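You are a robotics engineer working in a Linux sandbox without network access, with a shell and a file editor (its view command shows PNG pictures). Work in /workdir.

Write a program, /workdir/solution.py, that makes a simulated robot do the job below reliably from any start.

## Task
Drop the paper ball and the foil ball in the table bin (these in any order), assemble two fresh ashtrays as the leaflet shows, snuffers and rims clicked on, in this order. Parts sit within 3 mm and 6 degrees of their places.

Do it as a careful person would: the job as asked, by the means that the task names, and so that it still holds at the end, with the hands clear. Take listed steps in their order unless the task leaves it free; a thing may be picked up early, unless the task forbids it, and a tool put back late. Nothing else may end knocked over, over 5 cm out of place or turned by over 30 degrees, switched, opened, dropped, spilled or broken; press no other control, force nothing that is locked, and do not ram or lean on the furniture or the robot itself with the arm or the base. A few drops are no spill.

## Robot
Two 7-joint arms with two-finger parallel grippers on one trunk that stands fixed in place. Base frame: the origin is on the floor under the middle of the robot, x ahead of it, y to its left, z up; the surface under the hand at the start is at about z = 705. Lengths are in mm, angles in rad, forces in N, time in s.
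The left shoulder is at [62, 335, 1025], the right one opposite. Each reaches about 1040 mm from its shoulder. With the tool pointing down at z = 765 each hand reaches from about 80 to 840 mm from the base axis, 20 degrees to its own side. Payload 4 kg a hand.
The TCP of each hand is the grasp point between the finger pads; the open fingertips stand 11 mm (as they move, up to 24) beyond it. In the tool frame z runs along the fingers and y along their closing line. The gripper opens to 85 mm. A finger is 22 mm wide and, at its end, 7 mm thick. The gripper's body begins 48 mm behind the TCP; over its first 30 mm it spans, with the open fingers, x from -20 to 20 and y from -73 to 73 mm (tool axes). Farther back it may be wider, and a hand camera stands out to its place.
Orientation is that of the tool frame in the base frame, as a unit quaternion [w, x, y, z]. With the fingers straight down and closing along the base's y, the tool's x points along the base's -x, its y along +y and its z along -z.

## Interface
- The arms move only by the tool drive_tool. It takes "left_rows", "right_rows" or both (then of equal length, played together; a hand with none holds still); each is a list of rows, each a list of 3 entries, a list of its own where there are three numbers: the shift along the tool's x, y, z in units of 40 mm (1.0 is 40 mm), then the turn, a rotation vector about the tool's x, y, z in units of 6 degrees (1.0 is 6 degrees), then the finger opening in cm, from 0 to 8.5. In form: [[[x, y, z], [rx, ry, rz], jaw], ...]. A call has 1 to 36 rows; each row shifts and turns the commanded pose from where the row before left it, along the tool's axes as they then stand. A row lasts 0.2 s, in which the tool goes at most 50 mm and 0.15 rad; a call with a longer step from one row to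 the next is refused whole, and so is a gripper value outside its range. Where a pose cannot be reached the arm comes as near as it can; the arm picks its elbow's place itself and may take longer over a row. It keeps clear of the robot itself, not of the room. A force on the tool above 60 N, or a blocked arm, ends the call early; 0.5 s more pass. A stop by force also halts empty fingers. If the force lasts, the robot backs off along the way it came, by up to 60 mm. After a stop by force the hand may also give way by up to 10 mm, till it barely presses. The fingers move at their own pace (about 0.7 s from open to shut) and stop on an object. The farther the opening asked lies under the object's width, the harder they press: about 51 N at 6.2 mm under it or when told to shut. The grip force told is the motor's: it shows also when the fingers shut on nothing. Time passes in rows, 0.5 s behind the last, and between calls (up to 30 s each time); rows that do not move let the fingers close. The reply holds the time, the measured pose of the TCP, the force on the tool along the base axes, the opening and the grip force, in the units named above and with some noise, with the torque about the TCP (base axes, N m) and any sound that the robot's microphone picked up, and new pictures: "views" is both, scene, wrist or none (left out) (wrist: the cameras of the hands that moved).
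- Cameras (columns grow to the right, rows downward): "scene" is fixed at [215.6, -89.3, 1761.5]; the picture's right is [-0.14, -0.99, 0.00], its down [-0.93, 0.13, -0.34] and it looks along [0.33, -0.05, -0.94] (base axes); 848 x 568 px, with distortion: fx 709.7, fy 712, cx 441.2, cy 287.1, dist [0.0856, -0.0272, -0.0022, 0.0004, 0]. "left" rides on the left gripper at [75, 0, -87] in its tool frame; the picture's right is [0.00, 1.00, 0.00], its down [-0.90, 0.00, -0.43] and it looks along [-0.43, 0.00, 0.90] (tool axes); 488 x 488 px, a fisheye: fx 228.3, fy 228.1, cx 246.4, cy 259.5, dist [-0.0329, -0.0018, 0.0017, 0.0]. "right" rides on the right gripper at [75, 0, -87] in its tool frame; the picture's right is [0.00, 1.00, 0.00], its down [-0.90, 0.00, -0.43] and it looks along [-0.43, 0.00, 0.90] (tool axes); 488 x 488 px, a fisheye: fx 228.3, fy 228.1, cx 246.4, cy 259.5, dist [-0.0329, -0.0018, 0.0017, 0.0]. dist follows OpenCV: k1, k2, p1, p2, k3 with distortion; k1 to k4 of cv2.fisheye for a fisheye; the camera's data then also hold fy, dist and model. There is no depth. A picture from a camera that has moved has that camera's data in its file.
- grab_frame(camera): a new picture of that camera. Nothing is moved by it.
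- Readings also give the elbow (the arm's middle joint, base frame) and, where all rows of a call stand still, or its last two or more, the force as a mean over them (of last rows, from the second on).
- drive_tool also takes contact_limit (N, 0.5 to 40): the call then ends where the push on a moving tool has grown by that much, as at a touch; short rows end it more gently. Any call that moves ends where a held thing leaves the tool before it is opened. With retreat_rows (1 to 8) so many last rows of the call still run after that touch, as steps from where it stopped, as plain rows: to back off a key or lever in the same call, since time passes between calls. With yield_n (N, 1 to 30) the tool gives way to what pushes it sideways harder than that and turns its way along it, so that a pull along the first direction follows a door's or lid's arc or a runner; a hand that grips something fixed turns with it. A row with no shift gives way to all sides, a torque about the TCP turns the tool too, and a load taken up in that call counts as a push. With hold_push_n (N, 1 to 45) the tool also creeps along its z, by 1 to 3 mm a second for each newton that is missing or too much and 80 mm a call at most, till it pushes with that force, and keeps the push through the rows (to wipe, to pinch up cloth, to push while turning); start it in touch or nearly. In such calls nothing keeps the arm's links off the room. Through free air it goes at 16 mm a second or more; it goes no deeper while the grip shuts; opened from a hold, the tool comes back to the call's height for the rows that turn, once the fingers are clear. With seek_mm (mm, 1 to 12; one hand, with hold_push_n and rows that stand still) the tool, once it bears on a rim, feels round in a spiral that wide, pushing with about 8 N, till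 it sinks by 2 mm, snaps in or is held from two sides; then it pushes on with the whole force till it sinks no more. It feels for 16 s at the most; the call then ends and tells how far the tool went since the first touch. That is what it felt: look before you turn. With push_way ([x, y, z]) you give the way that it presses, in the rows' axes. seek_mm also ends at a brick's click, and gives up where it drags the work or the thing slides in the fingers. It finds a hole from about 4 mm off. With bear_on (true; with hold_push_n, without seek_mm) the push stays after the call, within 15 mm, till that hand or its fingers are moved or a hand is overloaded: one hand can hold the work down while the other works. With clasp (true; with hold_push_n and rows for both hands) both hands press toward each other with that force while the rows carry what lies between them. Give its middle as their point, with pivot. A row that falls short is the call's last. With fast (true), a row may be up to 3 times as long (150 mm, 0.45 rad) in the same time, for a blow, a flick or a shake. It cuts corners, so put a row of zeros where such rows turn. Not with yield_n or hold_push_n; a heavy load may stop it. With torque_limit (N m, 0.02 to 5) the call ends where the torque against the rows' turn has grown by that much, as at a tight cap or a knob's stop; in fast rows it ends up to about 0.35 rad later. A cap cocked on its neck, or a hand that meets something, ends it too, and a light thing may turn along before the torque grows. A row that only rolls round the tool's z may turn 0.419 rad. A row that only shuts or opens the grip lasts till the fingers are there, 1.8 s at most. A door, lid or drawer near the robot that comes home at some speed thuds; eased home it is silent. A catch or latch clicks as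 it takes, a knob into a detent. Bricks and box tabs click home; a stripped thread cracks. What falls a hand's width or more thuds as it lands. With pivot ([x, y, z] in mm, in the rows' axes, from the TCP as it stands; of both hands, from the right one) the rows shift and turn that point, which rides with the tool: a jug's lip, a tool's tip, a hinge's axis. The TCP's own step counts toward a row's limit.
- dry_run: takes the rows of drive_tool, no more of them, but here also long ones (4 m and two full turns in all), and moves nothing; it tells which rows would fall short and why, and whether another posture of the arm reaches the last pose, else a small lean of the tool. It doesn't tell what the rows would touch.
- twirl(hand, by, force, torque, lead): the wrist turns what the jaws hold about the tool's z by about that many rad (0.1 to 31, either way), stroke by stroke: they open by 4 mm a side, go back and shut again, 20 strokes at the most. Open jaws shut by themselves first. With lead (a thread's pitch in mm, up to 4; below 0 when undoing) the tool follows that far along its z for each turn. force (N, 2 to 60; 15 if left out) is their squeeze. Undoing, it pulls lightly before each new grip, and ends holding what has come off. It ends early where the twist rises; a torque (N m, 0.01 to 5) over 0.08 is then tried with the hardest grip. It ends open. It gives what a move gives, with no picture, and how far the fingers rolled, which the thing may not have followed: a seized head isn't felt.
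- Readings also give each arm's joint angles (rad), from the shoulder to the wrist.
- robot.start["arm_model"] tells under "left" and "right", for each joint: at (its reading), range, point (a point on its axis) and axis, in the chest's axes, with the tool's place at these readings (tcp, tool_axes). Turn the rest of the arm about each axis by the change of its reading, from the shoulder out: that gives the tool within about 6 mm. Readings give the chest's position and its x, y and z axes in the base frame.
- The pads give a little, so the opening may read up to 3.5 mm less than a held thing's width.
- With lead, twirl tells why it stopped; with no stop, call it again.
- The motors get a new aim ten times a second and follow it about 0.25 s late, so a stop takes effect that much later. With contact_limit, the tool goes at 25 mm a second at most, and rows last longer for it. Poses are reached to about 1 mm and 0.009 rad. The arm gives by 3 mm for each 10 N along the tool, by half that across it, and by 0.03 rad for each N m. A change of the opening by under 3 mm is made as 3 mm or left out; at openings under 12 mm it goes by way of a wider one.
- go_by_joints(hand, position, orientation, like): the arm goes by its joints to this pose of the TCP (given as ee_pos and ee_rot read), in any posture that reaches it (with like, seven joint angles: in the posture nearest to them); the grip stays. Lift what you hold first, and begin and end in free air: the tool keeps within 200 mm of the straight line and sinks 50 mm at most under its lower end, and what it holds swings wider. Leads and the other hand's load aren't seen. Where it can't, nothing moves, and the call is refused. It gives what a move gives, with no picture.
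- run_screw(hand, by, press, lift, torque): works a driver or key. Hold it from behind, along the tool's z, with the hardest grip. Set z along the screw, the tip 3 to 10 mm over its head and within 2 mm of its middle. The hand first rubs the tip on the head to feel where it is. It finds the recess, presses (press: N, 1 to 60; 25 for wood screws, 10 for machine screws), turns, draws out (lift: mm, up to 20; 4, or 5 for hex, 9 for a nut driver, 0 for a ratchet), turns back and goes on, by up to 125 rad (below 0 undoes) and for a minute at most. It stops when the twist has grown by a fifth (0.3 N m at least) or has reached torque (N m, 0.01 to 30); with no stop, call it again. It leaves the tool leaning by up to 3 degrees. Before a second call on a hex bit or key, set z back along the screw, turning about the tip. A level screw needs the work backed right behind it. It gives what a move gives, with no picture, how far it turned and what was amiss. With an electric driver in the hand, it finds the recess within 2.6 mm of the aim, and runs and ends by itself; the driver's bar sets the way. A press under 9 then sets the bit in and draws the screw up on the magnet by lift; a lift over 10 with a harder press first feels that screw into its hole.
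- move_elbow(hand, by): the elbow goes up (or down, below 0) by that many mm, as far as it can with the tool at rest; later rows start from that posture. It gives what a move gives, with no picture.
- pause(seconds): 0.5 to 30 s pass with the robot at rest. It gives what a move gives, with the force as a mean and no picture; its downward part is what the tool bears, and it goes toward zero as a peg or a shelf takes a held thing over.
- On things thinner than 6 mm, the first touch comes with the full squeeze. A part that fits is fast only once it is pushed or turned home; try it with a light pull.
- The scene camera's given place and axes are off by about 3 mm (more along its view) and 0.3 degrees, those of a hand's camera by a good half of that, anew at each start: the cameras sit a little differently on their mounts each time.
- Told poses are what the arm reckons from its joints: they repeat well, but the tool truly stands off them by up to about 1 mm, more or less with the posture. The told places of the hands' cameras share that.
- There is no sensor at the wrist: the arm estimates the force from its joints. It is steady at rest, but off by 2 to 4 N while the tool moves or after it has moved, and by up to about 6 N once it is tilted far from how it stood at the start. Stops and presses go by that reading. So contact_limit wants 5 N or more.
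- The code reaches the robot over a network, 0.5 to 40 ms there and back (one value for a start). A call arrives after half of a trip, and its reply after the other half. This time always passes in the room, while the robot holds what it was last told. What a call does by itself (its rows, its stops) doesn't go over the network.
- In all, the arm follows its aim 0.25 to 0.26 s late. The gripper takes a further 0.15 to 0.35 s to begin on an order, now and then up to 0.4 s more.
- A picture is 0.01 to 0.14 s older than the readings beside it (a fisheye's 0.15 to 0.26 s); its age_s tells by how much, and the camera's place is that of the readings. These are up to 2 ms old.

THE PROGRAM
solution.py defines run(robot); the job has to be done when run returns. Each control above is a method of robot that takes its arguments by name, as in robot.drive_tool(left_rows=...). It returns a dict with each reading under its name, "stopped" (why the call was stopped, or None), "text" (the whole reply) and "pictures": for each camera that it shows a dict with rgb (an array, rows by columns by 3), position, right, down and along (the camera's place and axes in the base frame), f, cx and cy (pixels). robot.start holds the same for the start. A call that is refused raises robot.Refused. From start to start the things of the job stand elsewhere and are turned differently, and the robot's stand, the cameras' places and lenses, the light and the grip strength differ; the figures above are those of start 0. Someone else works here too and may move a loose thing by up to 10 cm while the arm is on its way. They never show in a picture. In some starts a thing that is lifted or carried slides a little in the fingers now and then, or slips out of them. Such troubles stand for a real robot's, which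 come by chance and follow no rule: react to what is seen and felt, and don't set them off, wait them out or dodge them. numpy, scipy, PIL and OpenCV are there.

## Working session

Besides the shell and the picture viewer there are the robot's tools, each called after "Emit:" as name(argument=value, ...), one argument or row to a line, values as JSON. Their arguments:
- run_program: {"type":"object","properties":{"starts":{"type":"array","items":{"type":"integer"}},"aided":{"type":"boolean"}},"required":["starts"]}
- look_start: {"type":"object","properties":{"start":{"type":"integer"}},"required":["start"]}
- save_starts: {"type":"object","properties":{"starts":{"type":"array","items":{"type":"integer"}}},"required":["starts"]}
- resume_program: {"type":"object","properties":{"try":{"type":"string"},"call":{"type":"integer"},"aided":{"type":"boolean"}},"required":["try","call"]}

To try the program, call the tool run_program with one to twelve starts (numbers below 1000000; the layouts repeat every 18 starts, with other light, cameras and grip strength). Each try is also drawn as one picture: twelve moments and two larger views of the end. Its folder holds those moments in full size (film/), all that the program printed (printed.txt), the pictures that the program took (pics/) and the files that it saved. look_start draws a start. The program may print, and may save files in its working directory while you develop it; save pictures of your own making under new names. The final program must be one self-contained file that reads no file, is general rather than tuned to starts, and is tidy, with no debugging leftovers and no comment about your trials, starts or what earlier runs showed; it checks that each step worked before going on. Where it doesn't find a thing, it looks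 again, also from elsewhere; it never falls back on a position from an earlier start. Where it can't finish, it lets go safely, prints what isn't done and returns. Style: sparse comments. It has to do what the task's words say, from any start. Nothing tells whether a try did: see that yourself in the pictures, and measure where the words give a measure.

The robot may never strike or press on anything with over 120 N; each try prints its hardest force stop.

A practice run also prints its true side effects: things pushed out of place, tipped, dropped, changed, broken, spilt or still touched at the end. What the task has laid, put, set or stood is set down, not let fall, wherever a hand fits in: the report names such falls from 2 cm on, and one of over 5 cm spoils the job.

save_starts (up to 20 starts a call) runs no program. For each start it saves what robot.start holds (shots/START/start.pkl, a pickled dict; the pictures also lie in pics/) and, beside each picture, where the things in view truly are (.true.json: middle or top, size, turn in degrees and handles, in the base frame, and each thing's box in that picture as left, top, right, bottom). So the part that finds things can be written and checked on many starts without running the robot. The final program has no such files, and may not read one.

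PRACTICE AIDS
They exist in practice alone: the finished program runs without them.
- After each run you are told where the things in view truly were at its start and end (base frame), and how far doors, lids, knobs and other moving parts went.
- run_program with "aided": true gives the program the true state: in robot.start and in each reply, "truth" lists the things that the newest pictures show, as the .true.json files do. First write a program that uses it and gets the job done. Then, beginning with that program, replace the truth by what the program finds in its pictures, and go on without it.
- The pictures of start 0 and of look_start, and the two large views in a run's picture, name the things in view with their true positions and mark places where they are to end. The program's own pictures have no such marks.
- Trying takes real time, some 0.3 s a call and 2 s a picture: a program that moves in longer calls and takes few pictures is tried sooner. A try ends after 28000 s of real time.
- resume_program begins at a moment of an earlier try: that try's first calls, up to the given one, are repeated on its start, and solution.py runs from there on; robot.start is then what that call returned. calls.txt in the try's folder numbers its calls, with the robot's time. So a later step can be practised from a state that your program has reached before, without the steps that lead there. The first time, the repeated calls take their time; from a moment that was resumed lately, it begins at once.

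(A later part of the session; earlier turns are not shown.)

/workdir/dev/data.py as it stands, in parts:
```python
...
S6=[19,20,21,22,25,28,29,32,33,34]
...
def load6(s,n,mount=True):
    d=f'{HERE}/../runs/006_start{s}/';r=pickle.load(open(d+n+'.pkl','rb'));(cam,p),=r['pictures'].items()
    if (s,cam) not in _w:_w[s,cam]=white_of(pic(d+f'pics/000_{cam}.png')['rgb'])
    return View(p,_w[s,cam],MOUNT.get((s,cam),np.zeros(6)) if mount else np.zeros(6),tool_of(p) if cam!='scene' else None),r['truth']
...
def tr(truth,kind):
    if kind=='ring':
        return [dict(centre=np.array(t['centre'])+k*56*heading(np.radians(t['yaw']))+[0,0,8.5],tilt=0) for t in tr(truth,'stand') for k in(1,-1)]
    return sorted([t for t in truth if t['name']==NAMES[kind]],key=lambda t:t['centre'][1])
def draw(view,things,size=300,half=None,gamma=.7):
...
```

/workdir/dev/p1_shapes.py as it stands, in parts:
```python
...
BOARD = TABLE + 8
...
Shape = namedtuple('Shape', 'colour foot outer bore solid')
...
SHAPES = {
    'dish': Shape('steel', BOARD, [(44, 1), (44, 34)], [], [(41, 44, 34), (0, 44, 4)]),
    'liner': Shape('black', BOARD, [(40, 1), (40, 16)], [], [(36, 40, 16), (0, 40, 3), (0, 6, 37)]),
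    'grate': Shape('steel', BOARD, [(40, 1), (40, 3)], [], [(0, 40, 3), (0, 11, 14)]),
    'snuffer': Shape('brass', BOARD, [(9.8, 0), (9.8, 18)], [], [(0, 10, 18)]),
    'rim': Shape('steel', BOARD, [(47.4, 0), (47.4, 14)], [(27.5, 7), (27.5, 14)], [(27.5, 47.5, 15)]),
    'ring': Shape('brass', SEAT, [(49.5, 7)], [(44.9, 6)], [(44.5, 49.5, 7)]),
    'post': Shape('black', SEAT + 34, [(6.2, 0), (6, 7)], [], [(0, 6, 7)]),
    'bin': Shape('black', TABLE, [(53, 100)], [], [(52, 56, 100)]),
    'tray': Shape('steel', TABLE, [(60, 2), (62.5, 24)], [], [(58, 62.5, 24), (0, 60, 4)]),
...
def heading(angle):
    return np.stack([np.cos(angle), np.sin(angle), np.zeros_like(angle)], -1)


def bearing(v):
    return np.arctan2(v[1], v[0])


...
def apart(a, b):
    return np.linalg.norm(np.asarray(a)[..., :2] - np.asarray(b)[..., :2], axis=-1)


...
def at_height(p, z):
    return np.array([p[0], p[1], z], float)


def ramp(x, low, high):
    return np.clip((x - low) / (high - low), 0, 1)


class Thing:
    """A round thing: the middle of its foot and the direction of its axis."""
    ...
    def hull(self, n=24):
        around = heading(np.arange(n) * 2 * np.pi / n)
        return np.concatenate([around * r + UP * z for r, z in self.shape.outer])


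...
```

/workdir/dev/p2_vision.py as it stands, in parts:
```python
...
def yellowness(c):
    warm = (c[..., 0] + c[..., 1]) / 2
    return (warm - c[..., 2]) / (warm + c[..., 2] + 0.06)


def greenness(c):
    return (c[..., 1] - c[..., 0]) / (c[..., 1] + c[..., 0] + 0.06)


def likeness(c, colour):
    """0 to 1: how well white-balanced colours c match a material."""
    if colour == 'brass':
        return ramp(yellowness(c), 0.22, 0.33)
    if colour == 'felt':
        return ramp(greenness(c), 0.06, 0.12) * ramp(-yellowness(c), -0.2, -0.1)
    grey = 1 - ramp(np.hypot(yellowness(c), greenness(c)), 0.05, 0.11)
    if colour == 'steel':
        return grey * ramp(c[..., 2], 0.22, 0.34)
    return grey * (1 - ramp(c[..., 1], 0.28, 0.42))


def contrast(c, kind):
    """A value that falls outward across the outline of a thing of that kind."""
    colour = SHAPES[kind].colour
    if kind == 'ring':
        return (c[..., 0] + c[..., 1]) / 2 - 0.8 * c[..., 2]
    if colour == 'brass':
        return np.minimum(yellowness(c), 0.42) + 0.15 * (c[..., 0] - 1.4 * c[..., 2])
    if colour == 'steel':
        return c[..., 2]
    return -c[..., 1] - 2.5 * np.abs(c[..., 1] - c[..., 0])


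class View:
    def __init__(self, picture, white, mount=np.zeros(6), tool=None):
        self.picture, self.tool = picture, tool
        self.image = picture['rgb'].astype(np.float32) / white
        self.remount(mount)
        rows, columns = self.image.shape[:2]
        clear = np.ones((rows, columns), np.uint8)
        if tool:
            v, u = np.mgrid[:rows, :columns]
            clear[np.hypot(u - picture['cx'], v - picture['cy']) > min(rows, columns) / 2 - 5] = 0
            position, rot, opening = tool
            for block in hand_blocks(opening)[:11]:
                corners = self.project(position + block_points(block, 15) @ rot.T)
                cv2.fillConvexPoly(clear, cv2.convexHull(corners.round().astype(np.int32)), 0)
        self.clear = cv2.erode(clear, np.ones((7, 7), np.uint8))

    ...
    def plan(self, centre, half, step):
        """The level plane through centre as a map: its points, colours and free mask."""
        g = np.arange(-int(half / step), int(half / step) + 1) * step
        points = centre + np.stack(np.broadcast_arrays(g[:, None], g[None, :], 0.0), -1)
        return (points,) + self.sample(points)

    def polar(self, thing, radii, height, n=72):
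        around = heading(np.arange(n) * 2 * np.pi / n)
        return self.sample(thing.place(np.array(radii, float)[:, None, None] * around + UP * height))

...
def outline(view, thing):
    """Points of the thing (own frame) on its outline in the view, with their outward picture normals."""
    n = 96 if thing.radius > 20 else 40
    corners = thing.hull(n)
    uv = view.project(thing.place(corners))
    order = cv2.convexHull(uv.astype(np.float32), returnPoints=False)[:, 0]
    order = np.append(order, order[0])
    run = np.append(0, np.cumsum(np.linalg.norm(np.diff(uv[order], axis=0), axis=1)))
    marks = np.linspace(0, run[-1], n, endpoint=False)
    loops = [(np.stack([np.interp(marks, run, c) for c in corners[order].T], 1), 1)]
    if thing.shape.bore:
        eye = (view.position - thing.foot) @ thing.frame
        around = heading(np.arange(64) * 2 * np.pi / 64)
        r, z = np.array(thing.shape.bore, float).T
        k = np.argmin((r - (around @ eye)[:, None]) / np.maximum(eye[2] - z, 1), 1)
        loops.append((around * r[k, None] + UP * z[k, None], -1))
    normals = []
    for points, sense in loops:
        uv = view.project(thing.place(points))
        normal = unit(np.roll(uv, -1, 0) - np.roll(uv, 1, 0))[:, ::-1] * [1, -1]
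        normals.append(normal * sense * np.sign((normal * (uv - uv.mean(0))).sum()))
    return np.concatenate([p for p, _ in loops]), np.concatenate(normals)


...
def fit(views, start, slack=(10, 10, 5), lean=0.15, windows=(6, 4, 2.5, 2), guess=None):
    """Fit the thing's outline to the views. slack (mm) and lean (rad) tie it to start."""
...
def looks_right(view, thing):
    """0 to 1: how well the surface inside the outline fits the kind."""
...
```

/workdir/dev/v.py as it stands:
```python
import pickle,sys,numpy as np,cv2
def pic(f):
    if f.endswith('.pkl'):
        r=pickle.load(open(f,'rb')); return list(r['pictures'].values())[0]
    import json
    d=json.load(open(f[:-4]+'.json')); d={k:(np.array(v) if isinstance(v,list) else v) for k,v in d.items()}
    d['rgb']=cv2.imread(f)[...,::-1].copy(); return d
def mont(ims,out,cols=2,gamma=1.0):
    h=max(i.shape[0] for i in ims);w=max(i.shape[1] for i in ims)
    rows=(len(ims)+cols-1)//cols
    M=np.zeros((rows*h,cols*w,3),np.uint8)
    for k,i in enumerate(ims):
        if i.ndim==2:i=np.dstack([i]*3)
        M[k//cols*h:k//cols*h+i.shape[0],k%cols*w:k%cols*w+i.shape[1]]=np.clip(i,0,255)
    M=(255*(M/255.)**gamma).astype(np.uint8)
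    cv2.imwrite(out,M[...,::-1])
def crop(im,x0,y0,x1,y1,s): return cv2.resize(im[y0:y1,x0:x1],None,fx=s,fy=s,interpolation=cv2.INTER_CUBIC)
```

View /workdir/view/a.png

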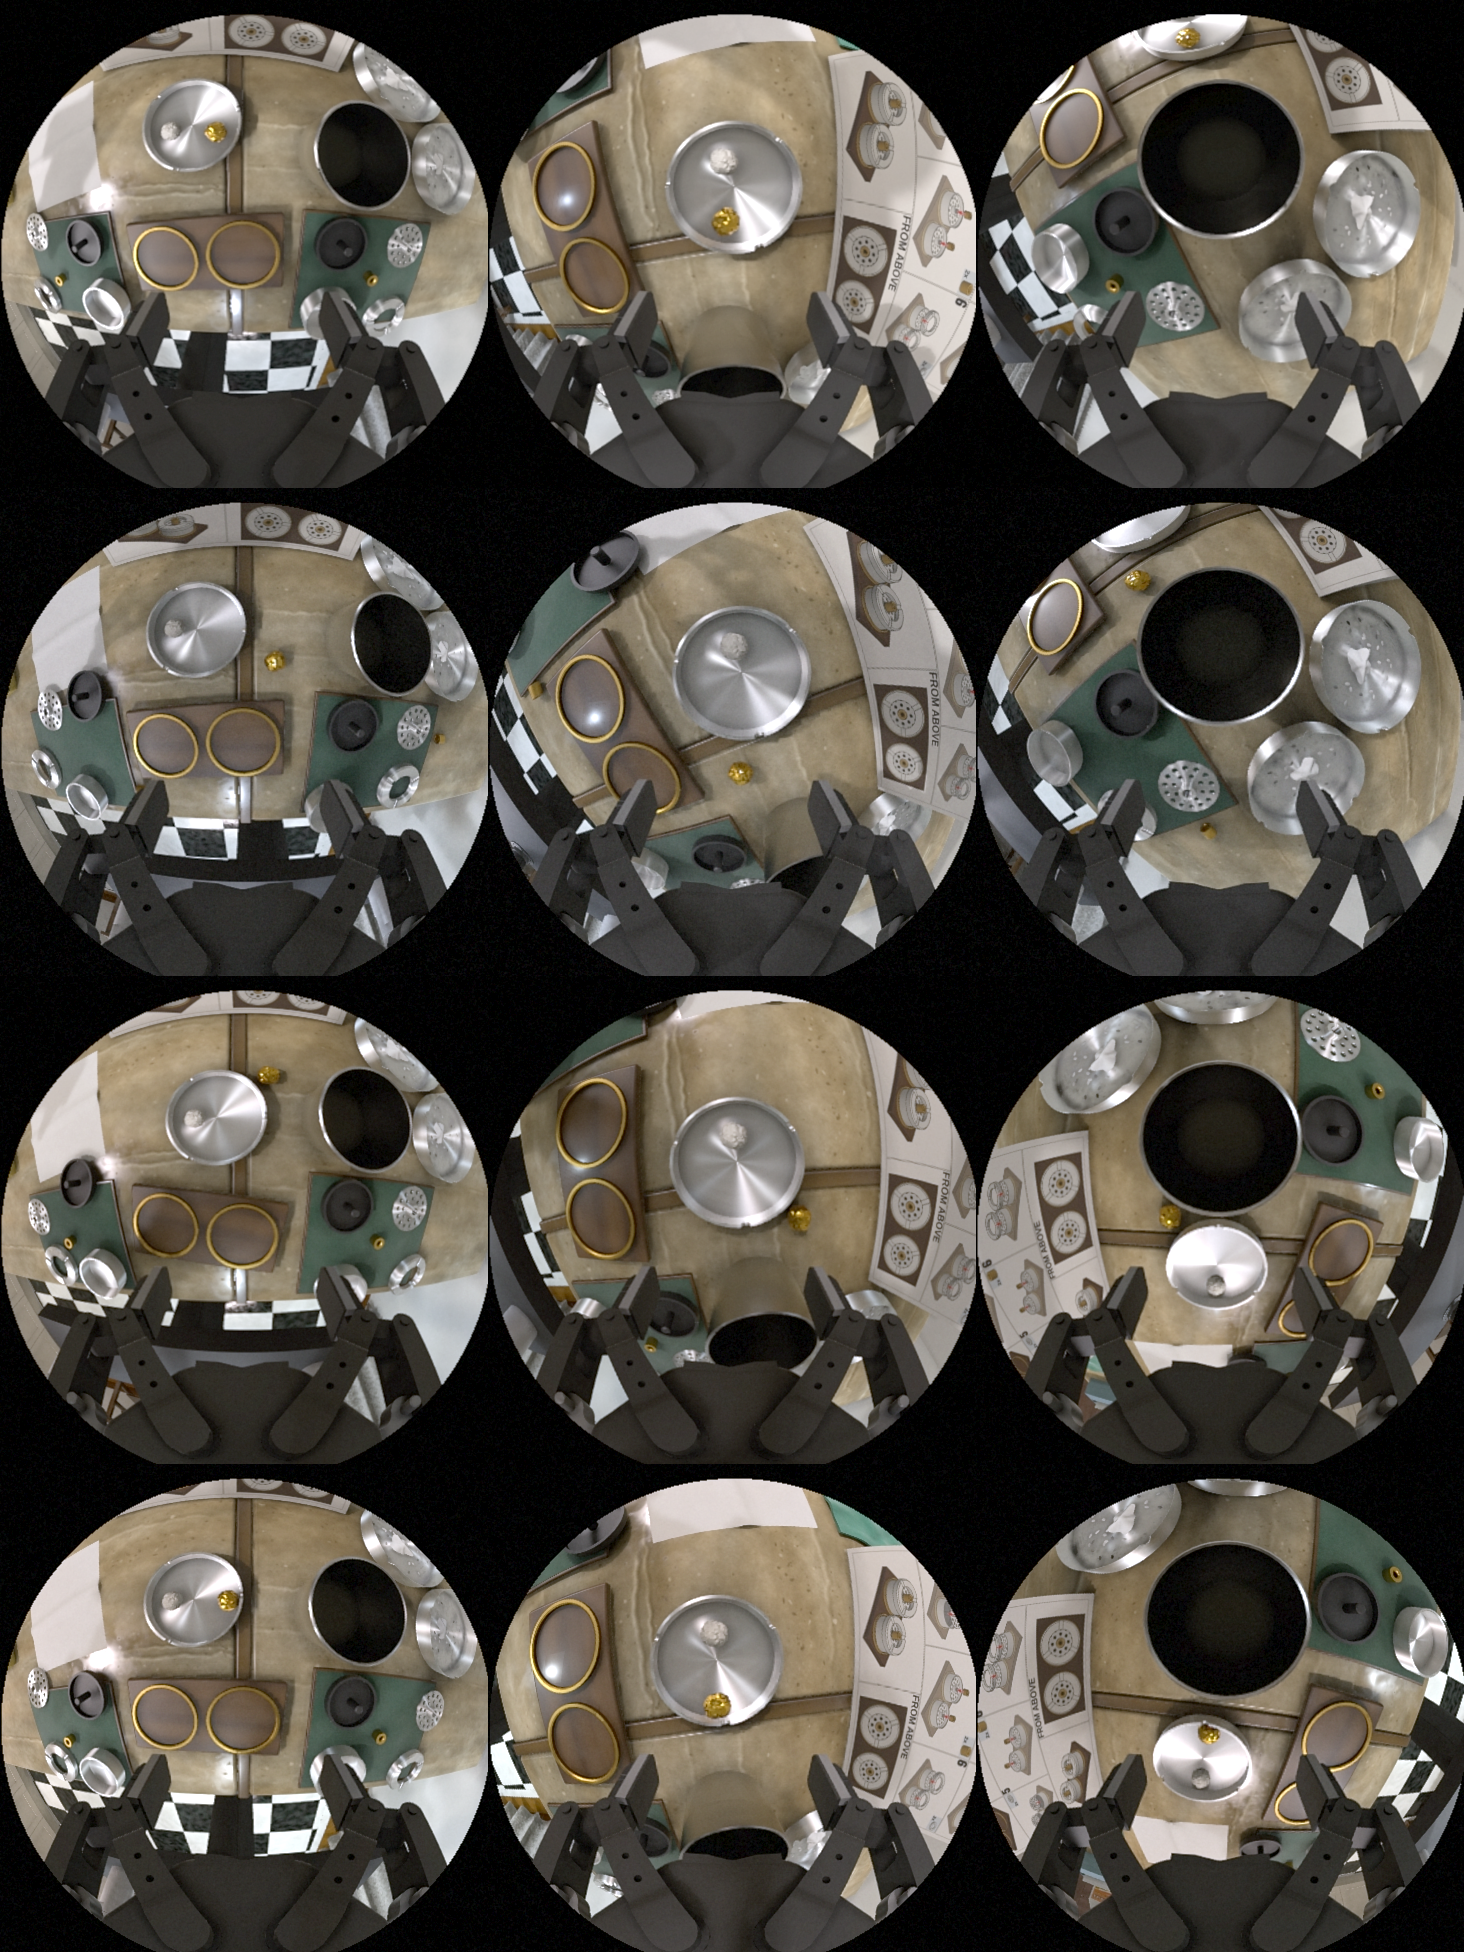

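```bash
cd /workdir/dev; cat > t_a.py <<'E'
from data import *
for kind,radii,h in (('liner',[12,18,24,30],8),('bin',[10,20,30,40],100)):
  for s in S6:
    out=[]
    for n in ('survey_left','survey_right','scene') if kind=='liner' else ('survey_mid','bin_top_right','scene'):
        v,t=load6(s,n); v.image=cv2.GaussianBlur(v.image,(0,0),1.5)
        T=tr(t,kind)
        if not T: continue
        q=min(T,key=lambda q:apart(q['centre'],v.position));th=Thing(kind,at_height(q['centre'],SHAPES[kind].foot))
        c,f=v.polar(th,radii,h);c=c[f]
        if len(c): out.append('g %s y %s gr %s'%(np.percentile(c[:,1],[5,95]),np.percentile(yellowness(c),[5,95]),np.percentile(greenness(c),[5,95])))
    print(kind,s,' | '.join(out))
E
python3 t_a.py
```

```text
liner 19 g [0.11 0.18] y [-0.01  0.02] gr [-0.02 -0.  ] | g [0.09 0.21] y [-0.    0.02] gr [-0.02 -0.01] | g [0.05 0.1 ] y [-0.01  0.04] gr [-0.02  0.03]
liner 20 g [0.07 0.16] y [-0.01  0.05] gr [-0.04  0.  ] | g [0.07 0.22] y [-0.03  0.  ] gr [-0.01  0.01] | g [0.07 0.23] y [0.   0.02] gr [-0.02  0.  ]
liner 21 g [0.07 0.19] y [0.01 0.07] gr [-0.04 -0.01] | g [0.06 0.21] y [0.02 0.08] gr [-0.05 -0.03] | g [0.07 0.13] y [0.04 0.11] gr [-0.06 -0.02]
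liner 22 g [0.1  0.17] y [-0.01  0.03] gr [-0.02 -0.  ] | g [0.07 0.23] y [0.01 0.06] gr [-0.04 -0.02] | g [0.04 0.13] y [0.02 0.08] gr [-0.05 -0.02]
liner 25 g [0.08 0.18] y [-0.03  0.02] gr [-0.02  0.01] | g [0.05 0.22] y [-0.04 -0.01] gr [-0.01  0.01] | g [0.07 0.15] y [-0.02  0.02] gr [-0.01  0.01]
liner 28 g [0.11 0.2 ] y [-0.01  0.02] gr [-0.02 -0.  ] | g [0.09 0.2 ] y [-0.01  0.03] gr [-0.03 -0.01] | g [0.08 0.14] y [0.   0.06] gr [-0.03  0.  ]
liner 29 g [0.13 0.23] y [-0.02  0.  ] gr [-0.01  0.01] | g [0.06 0.24] y [-0.01  0.03] gr [-0.03 -0.01] | g [0.09 0.17] y [0.02 0.08] gr [-0.05 -0.01]
liner 32 g [0.08 0.2 ] y [-0.01  0.03] gr [-0.02  0.  ] | g [0.05 0.17] y [0.   0.04] gr [-0.02 -0.  ] | g [0.05 0.17] y [-0.03  0.01] gr [-0.    0.03]
liner 33 g [0.08 0.16] y [-0.02  0.02] gr [-0.01  0.01] | g [0.06 0.2 ] y [-0.01  0.04] gr [-0.03 -0.01] | g [0.07 0.13] y [0.   0.04] gr [-0.02  0.07]
liner 34 g [0.09 0.19] y [-0.04 -0.02] gr [0.01 0.02] | g [0.04 0.18] y [-0.03  0.01] gr [-0.02  0.01] | g [0.06 0.14] y [-0.01  0.04] gr [-0.03  0.02]
bin 19 g [0.01 0.07] y [-0.01  0.15] gr [-0.04  0.01] | g [0.01 0.08] y [-0.01  0.15] gr [-0.04  0.01] | g [0.01 0.06] y [-0.01  0.14] gr [-0.04  0.03]
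bin 20 g [0.01 0.04] y [-0.01  0.1 ] gr [-0.04  0.03] | g [0.01 0.07] y [-0.02  0.12] gr [-0.04  0.03] | g [0.98 1.13] y [-0.01  0.  ] gr [0. 0.]
bin 21 g [0.01 0.06] y [0.03 0.19] gr [-0.08 -0.  ] | g [0.01 0.08] y [-0.01  0.2 ] gr [-0.08  0.01] | g [0.01 0.07] y [0.02 0.23] gr [-0.1  -0.02]
bin 22 g [0.01 0.07] y [0.02 0.19] gr [-0.06  0.02] | g [0.01 0.06] y [-0.01  0.19] gr [-0.07  0.02] | g [0.01 0.04] y [-0.02  0.16] gr [-0.06  0.03]
bin 25 g [0.01 0.05] y [-0.01  0.09] gr [-0.03  0.03] | g [0.01 0.06] y [-0.02  0.12] gr [-0.03  0.02] | g [0.01 0.07] y [-0.    0.15] gr [-0.05  0.  ]
bin 28 g [0.01 0.05] y [0.01 0.14] gr [-0.05 -0.  ] | g [0.   0.05] y [0.01 0.15] gr [-0.06  0.02] | g [0.01 0.07] y [0.04 0.18] gr [-0.06  0.02]
bin 29 g [0.01 0.06] y [0.01 0.14] gr [-0.05  0.  ] | g [0.01 0.08] y [-0.    0.16] gr [-0.06  0.01] | g [0.01 0.05] y [0.02 0.17] gr [-0.08  0.02]
bin 32 g [0.01 0.04] y [0.   0.11] gr [-0.05  0.01] | g [0.01 0.09] y [-0.01  0.16] gr [-0.04  0.01] | g [0.01 0.04] y [0.01 0.09] gr [-0.04  0.04]
bin 33 g [0.01 0.05] y [-0.    0.13] gr [-0.06  0.02] | g [0.01 0.06] y [-0.03  0.15] gr [-0.06  0.03] | g [0.01 0.08] y [-0.    0.15] gr [-0.04  0.02]
bin 34 g [0.01 0.05] y [-0.01  0.1 ] gr [-0.04  0.01] | g [0.01 0.06] y [-0.02  0.12] gr [-0.05  0.02] | g [0.01 0.06] y [-0.01  0.13] gr [-0.05  0.01]
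```

```bash
cd /workdir/dev; python3 - <<'E'
import re
s=open('p2_vision.py').read()
s=s.replace("""        self.image = picture['rgb'].astype(np.float32) / white
""","""        image = picture['rgb'].astype(np.float32) / white
        light = image.mean(-1, keepdims=True)
        self.image = light + cv2.GaussianBlur(image - light, (0, 0), 1.0)
""")
s=s.replace("""    if colour == 'felt':""","""    if colour == 'dark':
        return 1 - ramp(c[..., 1], 0.1, 0.14)
    if colour == 'felt':""")
s=s.replace("""    if colour == 'steel':
        return c[..., 2]
""","""    if colour == 'steel':
        return c[..., 2]
    if colour == 'dark':
        return -np.minimum(c[..., 1], 0.25)
""")
s=s.replace("greenness(c)), 0.05, 0.11)","greenness(c)), 0.065, 0.115)")
open('p2_vision.py','w').write(s)
s=open('p1_shapes.py').read()
s=s.replace("'bin': Shape('black'","'bin': Shape('dark'")
open('p1_shapes.py','w').write(s)
E
python3 t_det.py bin,liner,bowl survey_left,survey_mid,survey_right
cat > t_a.py <<'E'
from data import *
ims=[]
for n,kind in (('paper_top_right','paper ball'),('paper_obl_right','paper ball'),('survey_mid','paper ball'),('foil_top_right','foil ball'),('foil_obl_right','foil ball')):
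    for s in S6:
        v,t=load6(s,n); c=np.array(tr(t,kind)[0]['centre'])
        p,col,f=v.plan(c,30,.45); ims.append((np.clip(col*.65,0,1)**.8*255))
mont(ims,'../view/b.png',10)
E
python3 t_a.py
```

```text
bin 10 score [1. 1. 1.] err [1.69 2.95 3.47] FP [] MISS [] 0.06s
liner 30 score [0.53 0.56 0.67] err [ 2.61  5.83 12.89] FP [(19, 'survey_left', np.float64(0.5)), (19, 'survey_right', np.float64(0.53)), (20, 'survey_right', np.float64(0.48)), (29, 'survey_left', np.float64(0.46)), (29, 'survey_right', np.float64(0.45)), (32, 'survey_right', np.float64(0.45)), (34, 'survey_left', np.float64(0.46))] MISS [(21, 'survey_mid')] 0.07s
bowl 0 score  err  FP [] MISS [] 0.05s
```

View /workdir/view/b.png

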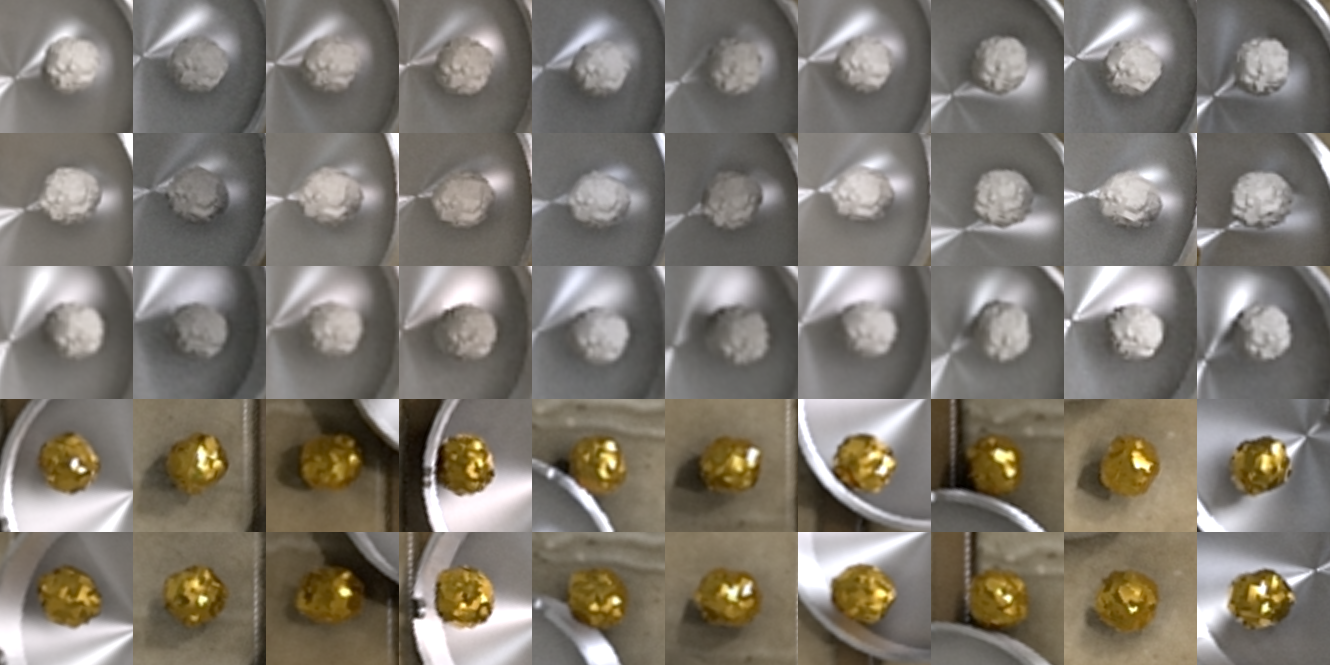

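```bash
cd /workdir/dev; cat > t_a.py <<'E'
from data import *
ims=[]
for n in ('survey_left','liner_top_left','liner_obl_right'):
    for s in S6[:7]:
        v,t=load6(s,n); q=min(tr(t,'liner'),key=lambda q:apart(q['centre'],v.position))
        th=fit([v],Thing('liner',at_height(q['centre'],BOARD)),(10,10,3),.08)
        print(n,s,'%.2f %.2f'%(th.score,looks_right(v,th)),th.middle-q['centre'],round(th.tilt,1),q['tilt'])
        ims.append(draw(v,[th],200))
mont(ims,'../view/b.png',7)
E
python3 t_a.py
```

```text
survey_left 19 0.78 1.00 [ 0.5  -0.39 -1.14] 8.4 0
survey_left 20 0.96 0.91 [ 0.27 -1.13  0.15] 8.6 10
survey_left 21 0.86 0.80 [-0.65 -1.93 -0.72] 11.2 11
survey_left 22 0.94 0.98 [ 0.33 -1.1   0.03] 1.2 0
survey_left 25 0.92 0.98 [ 0.23 -0.66 -0.58] 1.0 0
survey_left 28 0.86 0.99 [ 0.83 -1.19 -0.82] 8.2 0
survey_left 29 0.75 1.00 [ 0.33  0.3  -0.53] 1.0 0
liner_top_left 19 0.61 0.98 [ 1.13 -1.49 -2.05] 0.1 0
liner_top_left 20 0.89 0.83 [-3.16 -0.22  0.14] 3.6 10
liner_top_left 21 0.79 0.82 [-3.56 -0.66 -1.18] 1.0 11
liner_top_left 22 0.78 0.94 [-1.7   0.1   0.73] 2.1 0
liner_top_left 25 0.47 1.00 [ 0.51 -2.79 -3.29] 0.6 0
liner_top_left 28 0.58 0.89 [ 1.   -2.79 -1.79] 0.1 0
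liner_top_left 29 0.71 1.00 [-0.06  0.37  1.43] 2.3 0
liner_obl_right 19 0.71 1.00 [-2.46  0.42  0.97] 11.1 0
liner_obl_right 20 0.73 0.99 [-0.26 -3.07 -6.67] 5.2 0
liner_obl_right 21 0.70 0.65 [-1.69 -2.18 -2.09] 6.3 0
liner_obl_right 22 0.57 0.74 [ 4.59 -0.29 -3.03] 6.6 0
liner_obl_right 25 0.78 0.98 [-1.21 -1.88 -7.59] 3.2 0
liner_obl_right 28 0.47 0.90 [ 4.54 -5.07  1.52] 6.3 0
liner_obl_right 29 0.58 0.84 [ 4.58 -4.17 -0.79] 10.8 0
```

View /workdir/view/b.png

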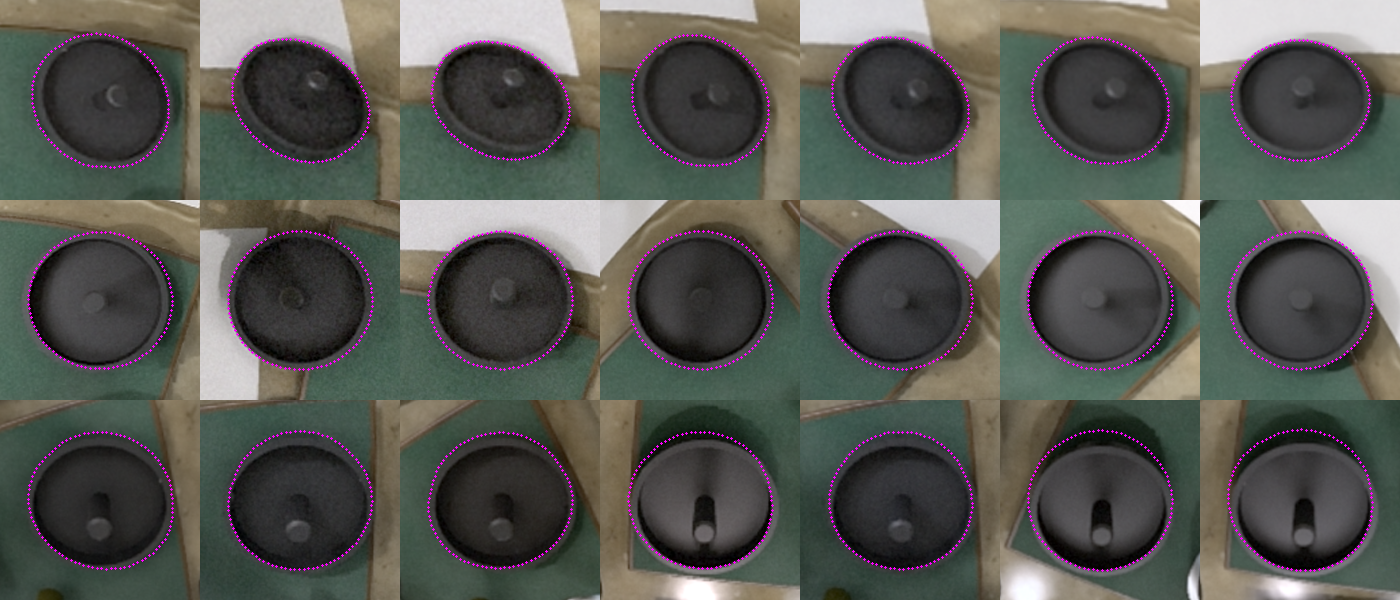

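```bash
cd /workdir/dev; python3 - <<'E'
s=open('p2_vision.py').read()
s=s.replace("""    return -c[..., 1] - 2.5 * np.abs(c[..., 1] - c[..., 0])
""","""    return -0.3 * np.log(np.minimum(c.mean(-1), 0.32) + 0.03)
""")
s=s.replace("""        around = heading(np.arange(64) * 2 * np.pi / 64)
        r, z = np.array(thing.shape.bore, float).T
""","""        r, z = np.array(thing.shape.bore, float).T
        around = circle(64 if r[0] > 20 else 24)
""")
s=s.replace("heading(np.arange(n) * 2 * np.pi / n)","circle(n)")
open('p2_vision.py','w').write(s)
s=open('p1_shapes.py').read()
s=s.replace("heading(np.arange(n) * 2 * np.pi / n)","circle(n)")
s=s.replace("def bearing(v):","def circle(n):\n    return heading(np.arange(n) * 2 * np.pi / n)\n\n\ndef bearing(v):")
s=s.replace("[(40, 1), (40, 16)], [], [(36","[(37, 16)], [(5.6, 37)], [(36")
open('p1_shapes.py','w').write(s)
E
cat > t_fit.py <<'E'
from data import *
def test(kind,show=False,verbose=False):
    ims=[];E=[]
    for side in('left','right'):
      for s in S6:
        v1,t=load6(s,f'{kind}_top_{side}');v2,t2=load6(s,f'{kind}_obl_{side}')
        q=min(tr(t,kind),key=lambda q:apart(q['centre'],v1.position));q2=min(tr(t2,kind),key=lambda q:apart(q['centre'],v1.position))
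        if apart(q['centre'],q2['centre'])>1: continue
        st=Thing(kind,at_height(q['centre'],BOARD)+[2,-2,0])
        th=fit([v1,v2],st,(10,10,3),.1)
        e=np.r_[th.middle-q['centre'],th.tilt-q['tilt'],th.score,looks_right(v1,th)];E.append(e)
        if verbose or q['tilt'] or np.abs(e[:4]).max()>2.5: print(' ',side,s,e,q['tilt'])
        ims+=[draw(v1,[th],140),draw(v2,[th],140)]
    E=np.array(E);print(kind,'mean',E.mean(0),'sd',E.std(0),'min',E.min(0)[4:])
    if show: mont(ims,'../view/b.png',10)
if __name__=='__main__':
    for k in sys.argv[1].split(','): test(k,True)
E
cat > t_a.py <<'E'
from t_fit import *
for r in (36.5,37,37.5):
  SHAPES['liner']=SHAPES['liner']._replace(outer=[(r,16)]);test('liner',r==37)
for k in('dish','grate','rim'):test(k)
E
python3 t_a.py
```

```text
  left 20 [-0.31 -0.06 -0.76 -0.78  0.88  0.91] 10
  left 21 [-1.12 -0.85 -0.83  0.12  0.88  0.86] 11
  left 32 [-0.91 -0.31  0.33 -0.56  0.88  0.99] 10
liner mean [-0.47 -0.3  -0.18  0.85  0.83  0.96] sd [0.65 0.8  0.72 0.72 0.09 0.06] min [0.59 0.75]
  left 20 [-0.32  0.53 -1.83 -0.21  0.79  0.9 ] 10
  left 21 [-1.14 -0.96 -2.09  0.8   0.66  0.86] 11
  left 22 [-1.03  0.17 -3.56  1.17  0.56  0.96] 0
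  left 32 [-1.03 -0.22 -1.1   0.02  0.72  0.98] 10
liner mean [-0.62 -0.33 -1.46  1.05  0.72  0.96] sd [0.68 0.95 0.78 0.63 0.08 0.06] min [0.56 0.76]
  left 20 [ 0.7   0.15 -0.15 -3.38  0.54  0.88] 10
  left 21 [-0.7  -0.98 -4.18  2.09  0.59  0.86] 11
  left 22 [-0.56  0.95 -3.47  0.92  0.54  0.97] 0
  left 25 [-1.6  -1.05 -2.63  1.46  0.55  1.  ] 0
  left 28 [-1.52 -0.57 -2.64  1.73  0.6   0.88] 0
  left 29 [-0.11 -0.83 -2.77  1.3   0.5   0.99] 0
  left 32 [-0.28 -0.42 -2.9   2.97  0.66  0.99] 10
  left 33 [-0.68  0.23 -3.73  0.54  0.59  1.  ] 0
  left 34 [ 0.34  0.67 -3.34  0.9   0.49  0.98] 0
  right 19 [-1.34  0.06 -2.52  0.77  0.57  1.  ] 0
  right 25 [-0.12 -2.53 -3.27  0.7   0.57  1.  ] 0
  right 32 [-0.13  1.37 -2.73  1.26  0.59  0.99] 0
  right 33 [-0.23 -1.13 -2.97  0.69  0.6   0.96] 0
  right 34 [ 0.02 -1.38 -2.73  1.01  0.6   1.  ] 0
liner mean [-0.59 -0.35 -2.57  1.1   0.58  0.96] sd [0.8  1.16 0.91 1.23 0.05 0.06] min [0.49 0.75]
  left 34 [ 0.11 -0.32  1.04  4.57  0.8   0.92] 0
  right 19 [-0.45  0.3   2.    3.67  0.9   1.  ] 0
dish mean [-0.26 -0.22  1.36  1.4   0.94  0.96] sd [0.47 0.44 0.46 1.11 0.05 0.03] min [0.8  0.89]
  left 22 [-1.36  0.49 -0.49  0.42  0.82  1.  ] 10
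  left 29 [ 0.08  0.16  0.87 -1.24  1.    1.  ] 11
  left 33 [ 0.42 -0.12  0.28 -0.59  0.76  1.  ] 11
  left 34 [-0.56 -0.47 -0.22 -1.82  0.74  1.  ] 11
grate mean [-0.28 -0.09  0.89  0.3   0.94  1.  ] sd [0.61 0.78 0.63 0.75 0.08 0.  ] min [0.74 1.  ]
  left 19 [-0.35  0.14 -0.26 -0.48  0.64  0.99] 8
  left 25 [ 0.54  0.09  0.63 -1.19  0.67  1.  ] 8
  left 28 [ 0.32 -0.09  0.03 -2.54  0.62  0.99] 8
  left 29 [-0.15  0.34  0.16 -1.29  0.68  1.  ] 7
  left 32 [ 0.02  0.25  0.2  -0.95  0.6   1.  ] 8
  left 33 [ 0.34  0.08 -0.07  3.53  0.53  1.  ] 0
  left 34 [-0.27 -0.68 -0.38 -0.68  0.64  1.  ] 9
  right 21 [-0.69 -0.98 -1.18 -0.55  0.64  1.  ] 8
  right 22 [-0.44  0.08 -1.15 -0.32  0.59  1.  ] 8
  right 25 [ 0.94 -0.14 -0.5  -0.15  0.62  1.  ] 8
  right 33 [ 0.45  0.25 -0.45  0.57  0.57  1.  ] 7
  right 34 [-0.48 -1.48 -0.88 -1.34  0.62  1.  ] 8
rim mean [-0.07 -0.13 -0.13  0.36  0.62  1.  ] sd [0.65 0.59 0.51 1.51 0.04 0.  ] min [0.53 0.99]
```

View /workdir/view/b.png

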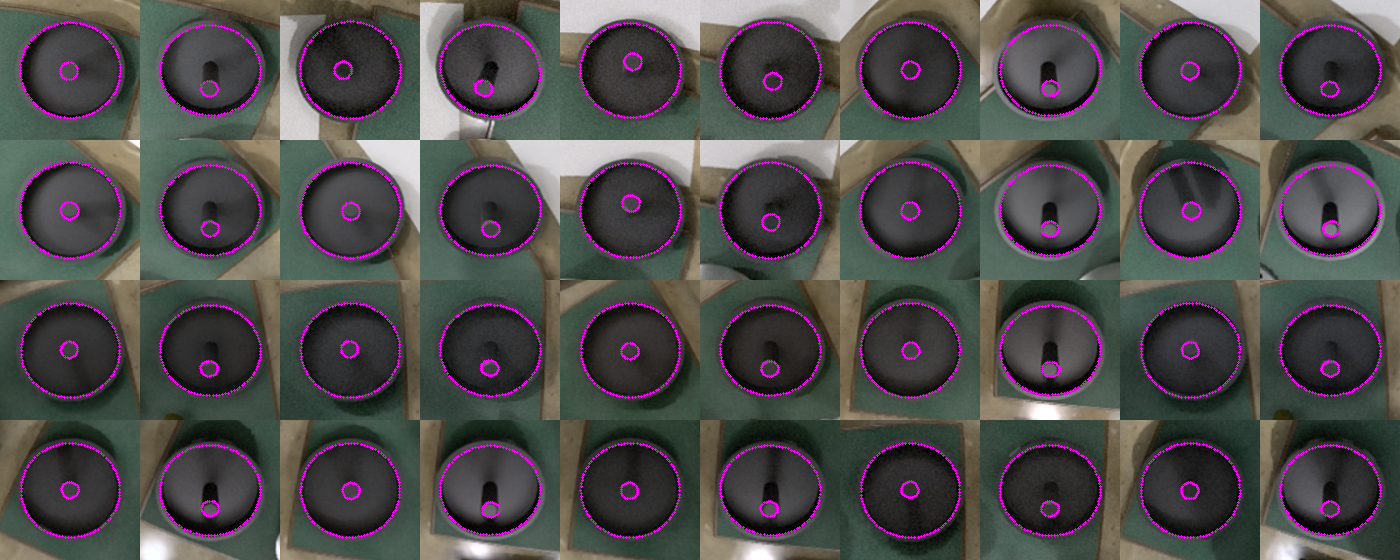

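```bash
cd /workdir/dev; sed -i "s/if verbose or q\['tilt'\] or np.abs(e\[:4\]).max()>2.5/if verbose/" t_fit.py; cat > t_a.py <<'E'
from t_fit import *
def t(kind,**kw):
    old=SHAPES[kind];SHAPES[kind]=old._replace(**kw);print(kw,end=' ');test(kind);SHAPES[kind]=old
t('liner',outer=[(36.3,16)]);t('liner',outer=[(36.3,16)],bore=[(6,37)]);t('liner',outer=[(36.3,16)],bore=[(5.3,37)])
t('dish',outer=[(44.2,1),(44.3,34)]);t('dish',outer=[(43.8,1),(44.3,34)]);t('dish',outer=[(44.2,0),(44.3,34)])
t('grate',outer=[(40.2,1),(40.2,3)]);t('grate',outer=[(40.2,0),(40.2,3)]);t('grate',outer=[(40.2,2),(40.2,3)])
for b in ([(26,7),(26,14)],[(26.5,7),(26.5,14)],[(25.5,7),(25.5,14)],[(26,5),(26,14)],[(26,9),(26,14)],[(26,7),(26,15)]): t('rim',bore=b)
E
python3 t_a.py
```

```text
{'outer': [(36.3, 16)]} liner mean [-0.42 -0.27  0.31  0.89  0.84  0.96] sd [0.62 0.79 0.74 0.73 0.08 0.06] min [0.57 0.75]
{'outer': [(36.3, 16)], 'bore': [(6, 37)]} liner mean [-0.42 -0.3   0.21  0.84  0.84  0.96] sd [0.64 0.78 0.73 0.78 0.09 0.06] min [0.6  0.75]
{'outer': [(36.3, 16)], 'bore': [(5.3, 37)]} liner mean [-0.41 -0.27  0.4   0.93  0.85  0.96] sd [0.62 0.78 0.77 0.81 0.08 0.06] min [0.56 0.75]
{'outer': [(44.2, 1), (44.3, 34)]} dish mean [-0.33 -0.23  0.36  1.45  0.93  0.96] sd [0.48 0.5  0.46 1.12 0.06 0.03] min [0.77 0.89]
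{'outer': [(43.8, 1), (44.3, 34)]} dish mean [-0.27 -0.24  0.52  1.36  0.92  0.96] sd [0.47 0.47 0.5  1.28 0.06 0.03] min [0.73 0.89]
{'outer': [(44.2, 0), (44.3, 34)]} dish mean [-0.34 -0.23  0.31  1.55  0.93  0.96] sd [0.48 0.51 0.46 1.07 0.06 0.03] min [0.76 0.89]
{'outer': [(40.2, 1), (40.2, 3)]} grate mean [-0.33 -0.05  0.39  0.6   0.95  1.  ] sd [0.61 0.8  0.64 0.7  0.08 0.  ] min [0.76 1.  ]
{'outer': [(40.2, 0), (40.2, 3)]} grate mean [-0.37 -0.03  0.49  0.75  0.95  1.  ] sd [0.61 0.83 0.67 0.86 0.08 0.  ] min [0.76 1.  ]
{'outer': [(40.2, 2), (40.2, 3)]} grate mean [-0.28 -0.06  0.29  0.57  0.95  1.  ] sd [0.62 0.78 0.61 0.67 0.08 0.  ] min [0.76 1.  ]
{'bore': [(26, 7), (26, 14)]} rim mean [-0.02 -0.12 -0.57 -0.22  0.52  1.  ] sd [0.69 0.63 0.69 1.92 0.04 0.  ] min [0.44 0.99]
{'bore': [(26.5, 7), (26.5, 14)]} rim mean [-0.01 -0.12 -0.44  0.41  0.54  1.  ] sd [0.67 0.61 0.65 2.3  0.03 0.  ] min [0.47 0.99]
{'bore': [(25.5, 7), (25.5, 14)]} rim mean [-0.04 -0.13 -0.5  -0.63  0.52  1.  ] sd [0.71 0.61 0.76 1.82 0.04 0.  ] min [0.43 0.99]
{'bore': [(26, 5), (26, 14)]} rim mean [-0.   -0.14 -0.56 -0.37  0.53  1.  ] sd [0.71 0.59 0.79 1.84 0.04 0.  ] min [0.43 0.99]
{'bore': [(26, 9), (26, 14)]} rim mean [-0.03 -0.13 -0.29  0.13  0.53  1.  ] sd [0.68 0.63 0.55 2.07 0.03 0.  ] min [0.46 0.99]
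{'bore': [(26, 7), (26, 15)]} rim mean [ 0.02 -0.13 -0.53 -0.67  0.51  1.  ] sd [0.71 0.65 0.76 2.54 0.05 0.  ] min [0.4  0.99]
```

```bash
cd /workdir/dev; cat > t_a.py <<'E'
from t_fit import *
ims=[]
for side,s in (('left',20),('left',22)):
    v1,t=load6(s,f'rim_top_{side}');v2,t2=load6(s,f'rim_obl_{side}')
    q=min(tr(t,'rim'),key=lambda q:apart(q['centre'],v1.position))
    th=fit([v1,v2],Thing('rim',at_height(q['centre'],BOARD)),(10,10,3),.001)
    ims+=[draw(v1,[th],380,gamma=1),draw(v2,[th],380,gamma=1)]
mont(ims,'../view/b.png',4)
E
python3 t_a.py
```

```text
(no output)
```

View /workdir/view/b.png

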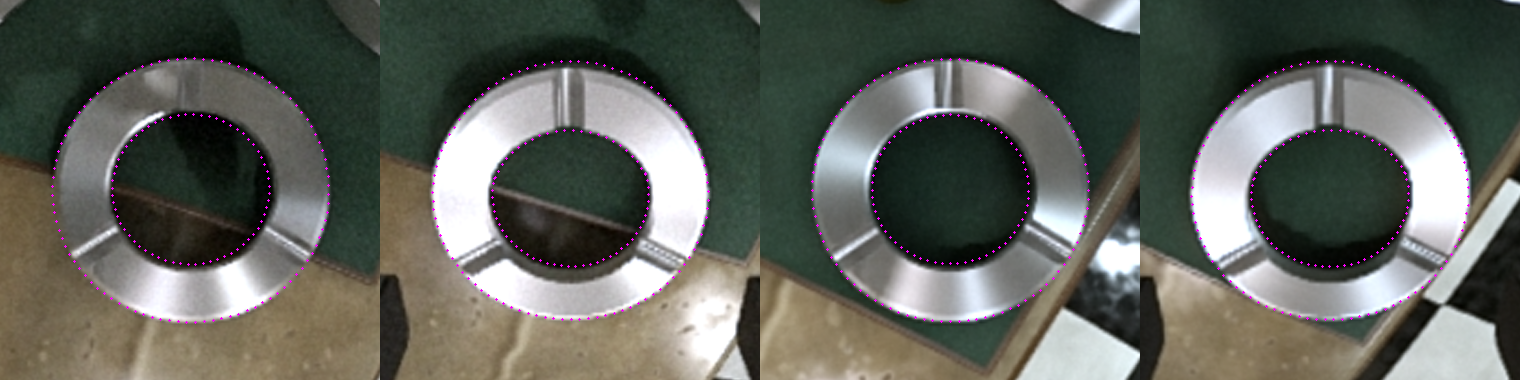

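```bash
cd /workdir/dev; cat > t_a.py <<'E'
from t_fit import *
def t(kind,**kw):
    old=SHAPES[kind];SHAPES[kind]=old._replace(**kw);print(kw,end=' ');test(kind);SHAPES[kind]=old
for b in ([(29,14)],[(29.5,14)],[(28.5,14)],[(29,12)],[(29,15)]): t('rim',bore=b)
for o in ([(47.4,0),(47.4,12)],[(47.4,0),(47.4,10),(45,15)],[(47.6,1),(47.6,12)],[(47.6,3),(47.6,12)]): t('rim',bore=[(29,14)],outer=o)
E
python3 t_a.py
```

```text
{'bore': [(29, 14)]} rim mean [-0.34 -0.03  0.11  1.25  0.72  1.  ] sd [0.66 0.7  0.48 0.72 0.04 0.  ] min [0.64 0.99]
{'bore': [(29.5, 14)]} rim mean [-0.39 -0.08  0.16  1.56  0.67  1.  ] sd [0.64 0.73 0.57 1.05 0.05 0.  ] min [0.58 0.99]
{'bore': [(28.5, 14)]} rim mean [-0.25  0.04 -0.09  0.59  0.76  1.  ] sd [0.66 0.67 0.48 0.56 0.04 0.  ] min [0.7  0.99]
{'bore': [(29, 12)]} rim mean [-0.39  0.03  0.05  1.35  0.69  1.  ] sd [0.63 0.72 0.62 0.81 0.04 0.  ] min [0.62 0.99]
{'bore': [(29, 15)]} rim mean [-0.29 -0.06 -0.04  0.89  0.74  1.  ] sd [0.68 0.68 0.47 0.69 0.05 0.  ] min [0.65 0.99]
{'bore': [(29, 14)], 'outer': [(47.4, 0), (47.4, 12)]} rim mean [-0.3  -0.07  1.61  0.37  0.74  1.  ] sd [0.69 0.71 0.51 0.64 0.05 0.  ] min [0.62 0.99]
{'bore': [(29, 14)], 'outer': [(47.4, 0), (47.4, 10), (45, 15)]} rim mean [-0.2  -0.04  2.52  0.61  0.7   1.  ] sd [0.73 0.72 0.67 0.88 0.05 0.  ] min [0.56 0.99]
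{'bore': [(29, 14)], 'outer': [(47.6, 1), (47.6, 12)]} rim mean [-0.35 -0.06  1.15  0.4   0.74  1.  ] sd [0.68 0.74 0.52 0.6  0.05 0.  ] min [0.63 0.99]
{'bore': [(29, 14)], 'outer': [(47.6, 3), (47.6, 12)]} rim mean [-0.33 -0.05  1.11  0.32  0.72  1.  ] sd [0.67 0.73 0.56 0.67 0.05 0.  ] min [0.61 0.99]
```

```bash
cd /workdir/dev; cat > t_a.py <<'E'
from t_fit import *
def t(kind,**kw):
    old=SHAPES[kind];SHAPES[kind]=old._replace(**kw);print(kw,end=' ');test(kind);SHAPES[kind]=old
for b in ([(28.5,15)],[(28.2,15)],[(28.2,14)]):
  for o in ([(47.6,0),(47.6,13)],[(47.7,0),(47.7,12)]): t('rim',bore=b,outer=o)
E
python3 t_a.py
```

```text
{'bore': [(28.5, 15)], 'outer': [(47.6, 0), (47.6, 13)]} rim mean [-0.26 -0.01  0.14  0.31  0.78  1.  ] sd [0.67 0.68 0.49 0.5  0.05 0.  ] min [0.65 0.99]
{'bore': [(28.5, 15)], 'outer': [(47.7, 0), (47.7, 12)]} rim mean [-0.27 -0.02  0.66  0.29  0.79  1.  ] sd [0.68 0.7  0.5  0.76 0.05 0.  ] min [0.67 0.99]
{'bore': [(28.2, 15)], 'outer': [(47.6, 0), (47.6, 13)]} rim mean [-0.23  0.03  0.02  0.23  0.78  1.  ] sd [0.66 0.66 0.5  0.82 0.05 0.  ] min [0.71 0.99]
{'bore': [(28.2, 15)], 'outer': [(47.7, 0), (47.7, 12)]} rim mean [-0.24  0.02  0.63  0.25  0.8   1.  ] sd [0.65 0.68 0.53 1.13 0.05 0.  ] min [0.69 0.99]
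{'bore': [(28.2, 14)], 'outer': [(47.6, 0), (47.6, 13)]} rim mean [-0.26  0.05  0.13  0.26  0.78  1.  ] sd [0.66 0.67 0.48 0.6  0.05 0.  ] min [0.7  0.99]
{'bore': [(28.2, 14)], 'outer': [(47.7, 0), (47.7, 12)]} rim mean [-0.27  0.04  0.74  0.25  0.78  1.  ] sd [0.65 0.69 0.5  0.83 0.05 0.  ] min [0.7  0.99]
```

```bash
cd /workdir/dev; python3 - <<'E'
s=open('p1_shapes.py').read()
s=s.replace("[(44, 1), (44, 34)]","[(44.2, 1), (44.3, 34)]").replace("[(37, 16)], [(5.6, 37)]","[(36.4, 16)], [(5.7, 37)]")
s=s.replace("[(40, 1), (40, 3)]","[(40.2, 1.5), (40.2, 3)]").replace("[(47.4, 0), (47.4, 14)], [(27.5, 7), (27.5, 14)]","[(47.6, 0), (47.6, 13)], [(28.4, 15)]")
open('p1_shapes.py','w').write(s)
E
cat > t_a.py <<'E'
from data import *
ims=[]
for side in('left','right'):
  for n in ('survey_','snuffer_top_','snuffer_obl_'):
    for s in S6:
        v,t=load6(s,n+side); q=min(tr(t,'snuffer'),key=lambda q:apart(q['centre'],v.position));c=np.array(q['centre'])
        if n=='survey_' and q['tilt']: print(side,s,q)
        p,col,f=v.plan(c,24,.34); ims.append((np.clip(col*.9,0,1)**.7*255))
mont(ims,'../view/b.png',10)
E
python3 t_a.py
```

```text
left 20 {'name': 'brass snuffer', 'centre': [390.0, 228.0, 714.0], 'size': [20.0, 19.0, 18.0], 'yaw': 175.0, 'tilt': 90, 'foot_top_z': [702.0, 727.0]}
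left 25 {'name': 'brass snuffer', 'centre': [602.0, 364.0, 714.0], 'size': [20.0, 19.0, 18.0], 'yaw': 177.0, 'tilt': 90, 'foot_top_z': [705.0, 724.0]}
left 28 {'name': 'brass snuffer', 'centre': [632.0, 468.0, 714.0], 'size': [20.0, 19.0, 18.0], 'yaw': 0.0, 'tilt': 90, 'foot_top_z': [705.0, 724.0]}
left 29 {'name': 'brass snuffer', 'centre': [565.0, 170.0, 714.0], 'size': [20.0, 19.0, 18.0], 'yaw': 160.0, 'tilt': 90, 'foot_top_z': [701.0, 728.0]}
left 33 {'name': 'brass snuffer', 'centre': [437.0, 410.0, 714.0], 'size': [20.0, 19.0, 18.0], 'yaw': -5.0, 'tilt': 90, 'foot_top_z': [702.0, 727.0]}
right 20 {'name': 'brass snuffer', 'centre': [489.0, -316.0, 714.0], 'size': [20.0, 19.0, 18.0], 'yaw': 0.0, 'tilt': 90, 'foot_top_z': [705.0, 724.0]}
```

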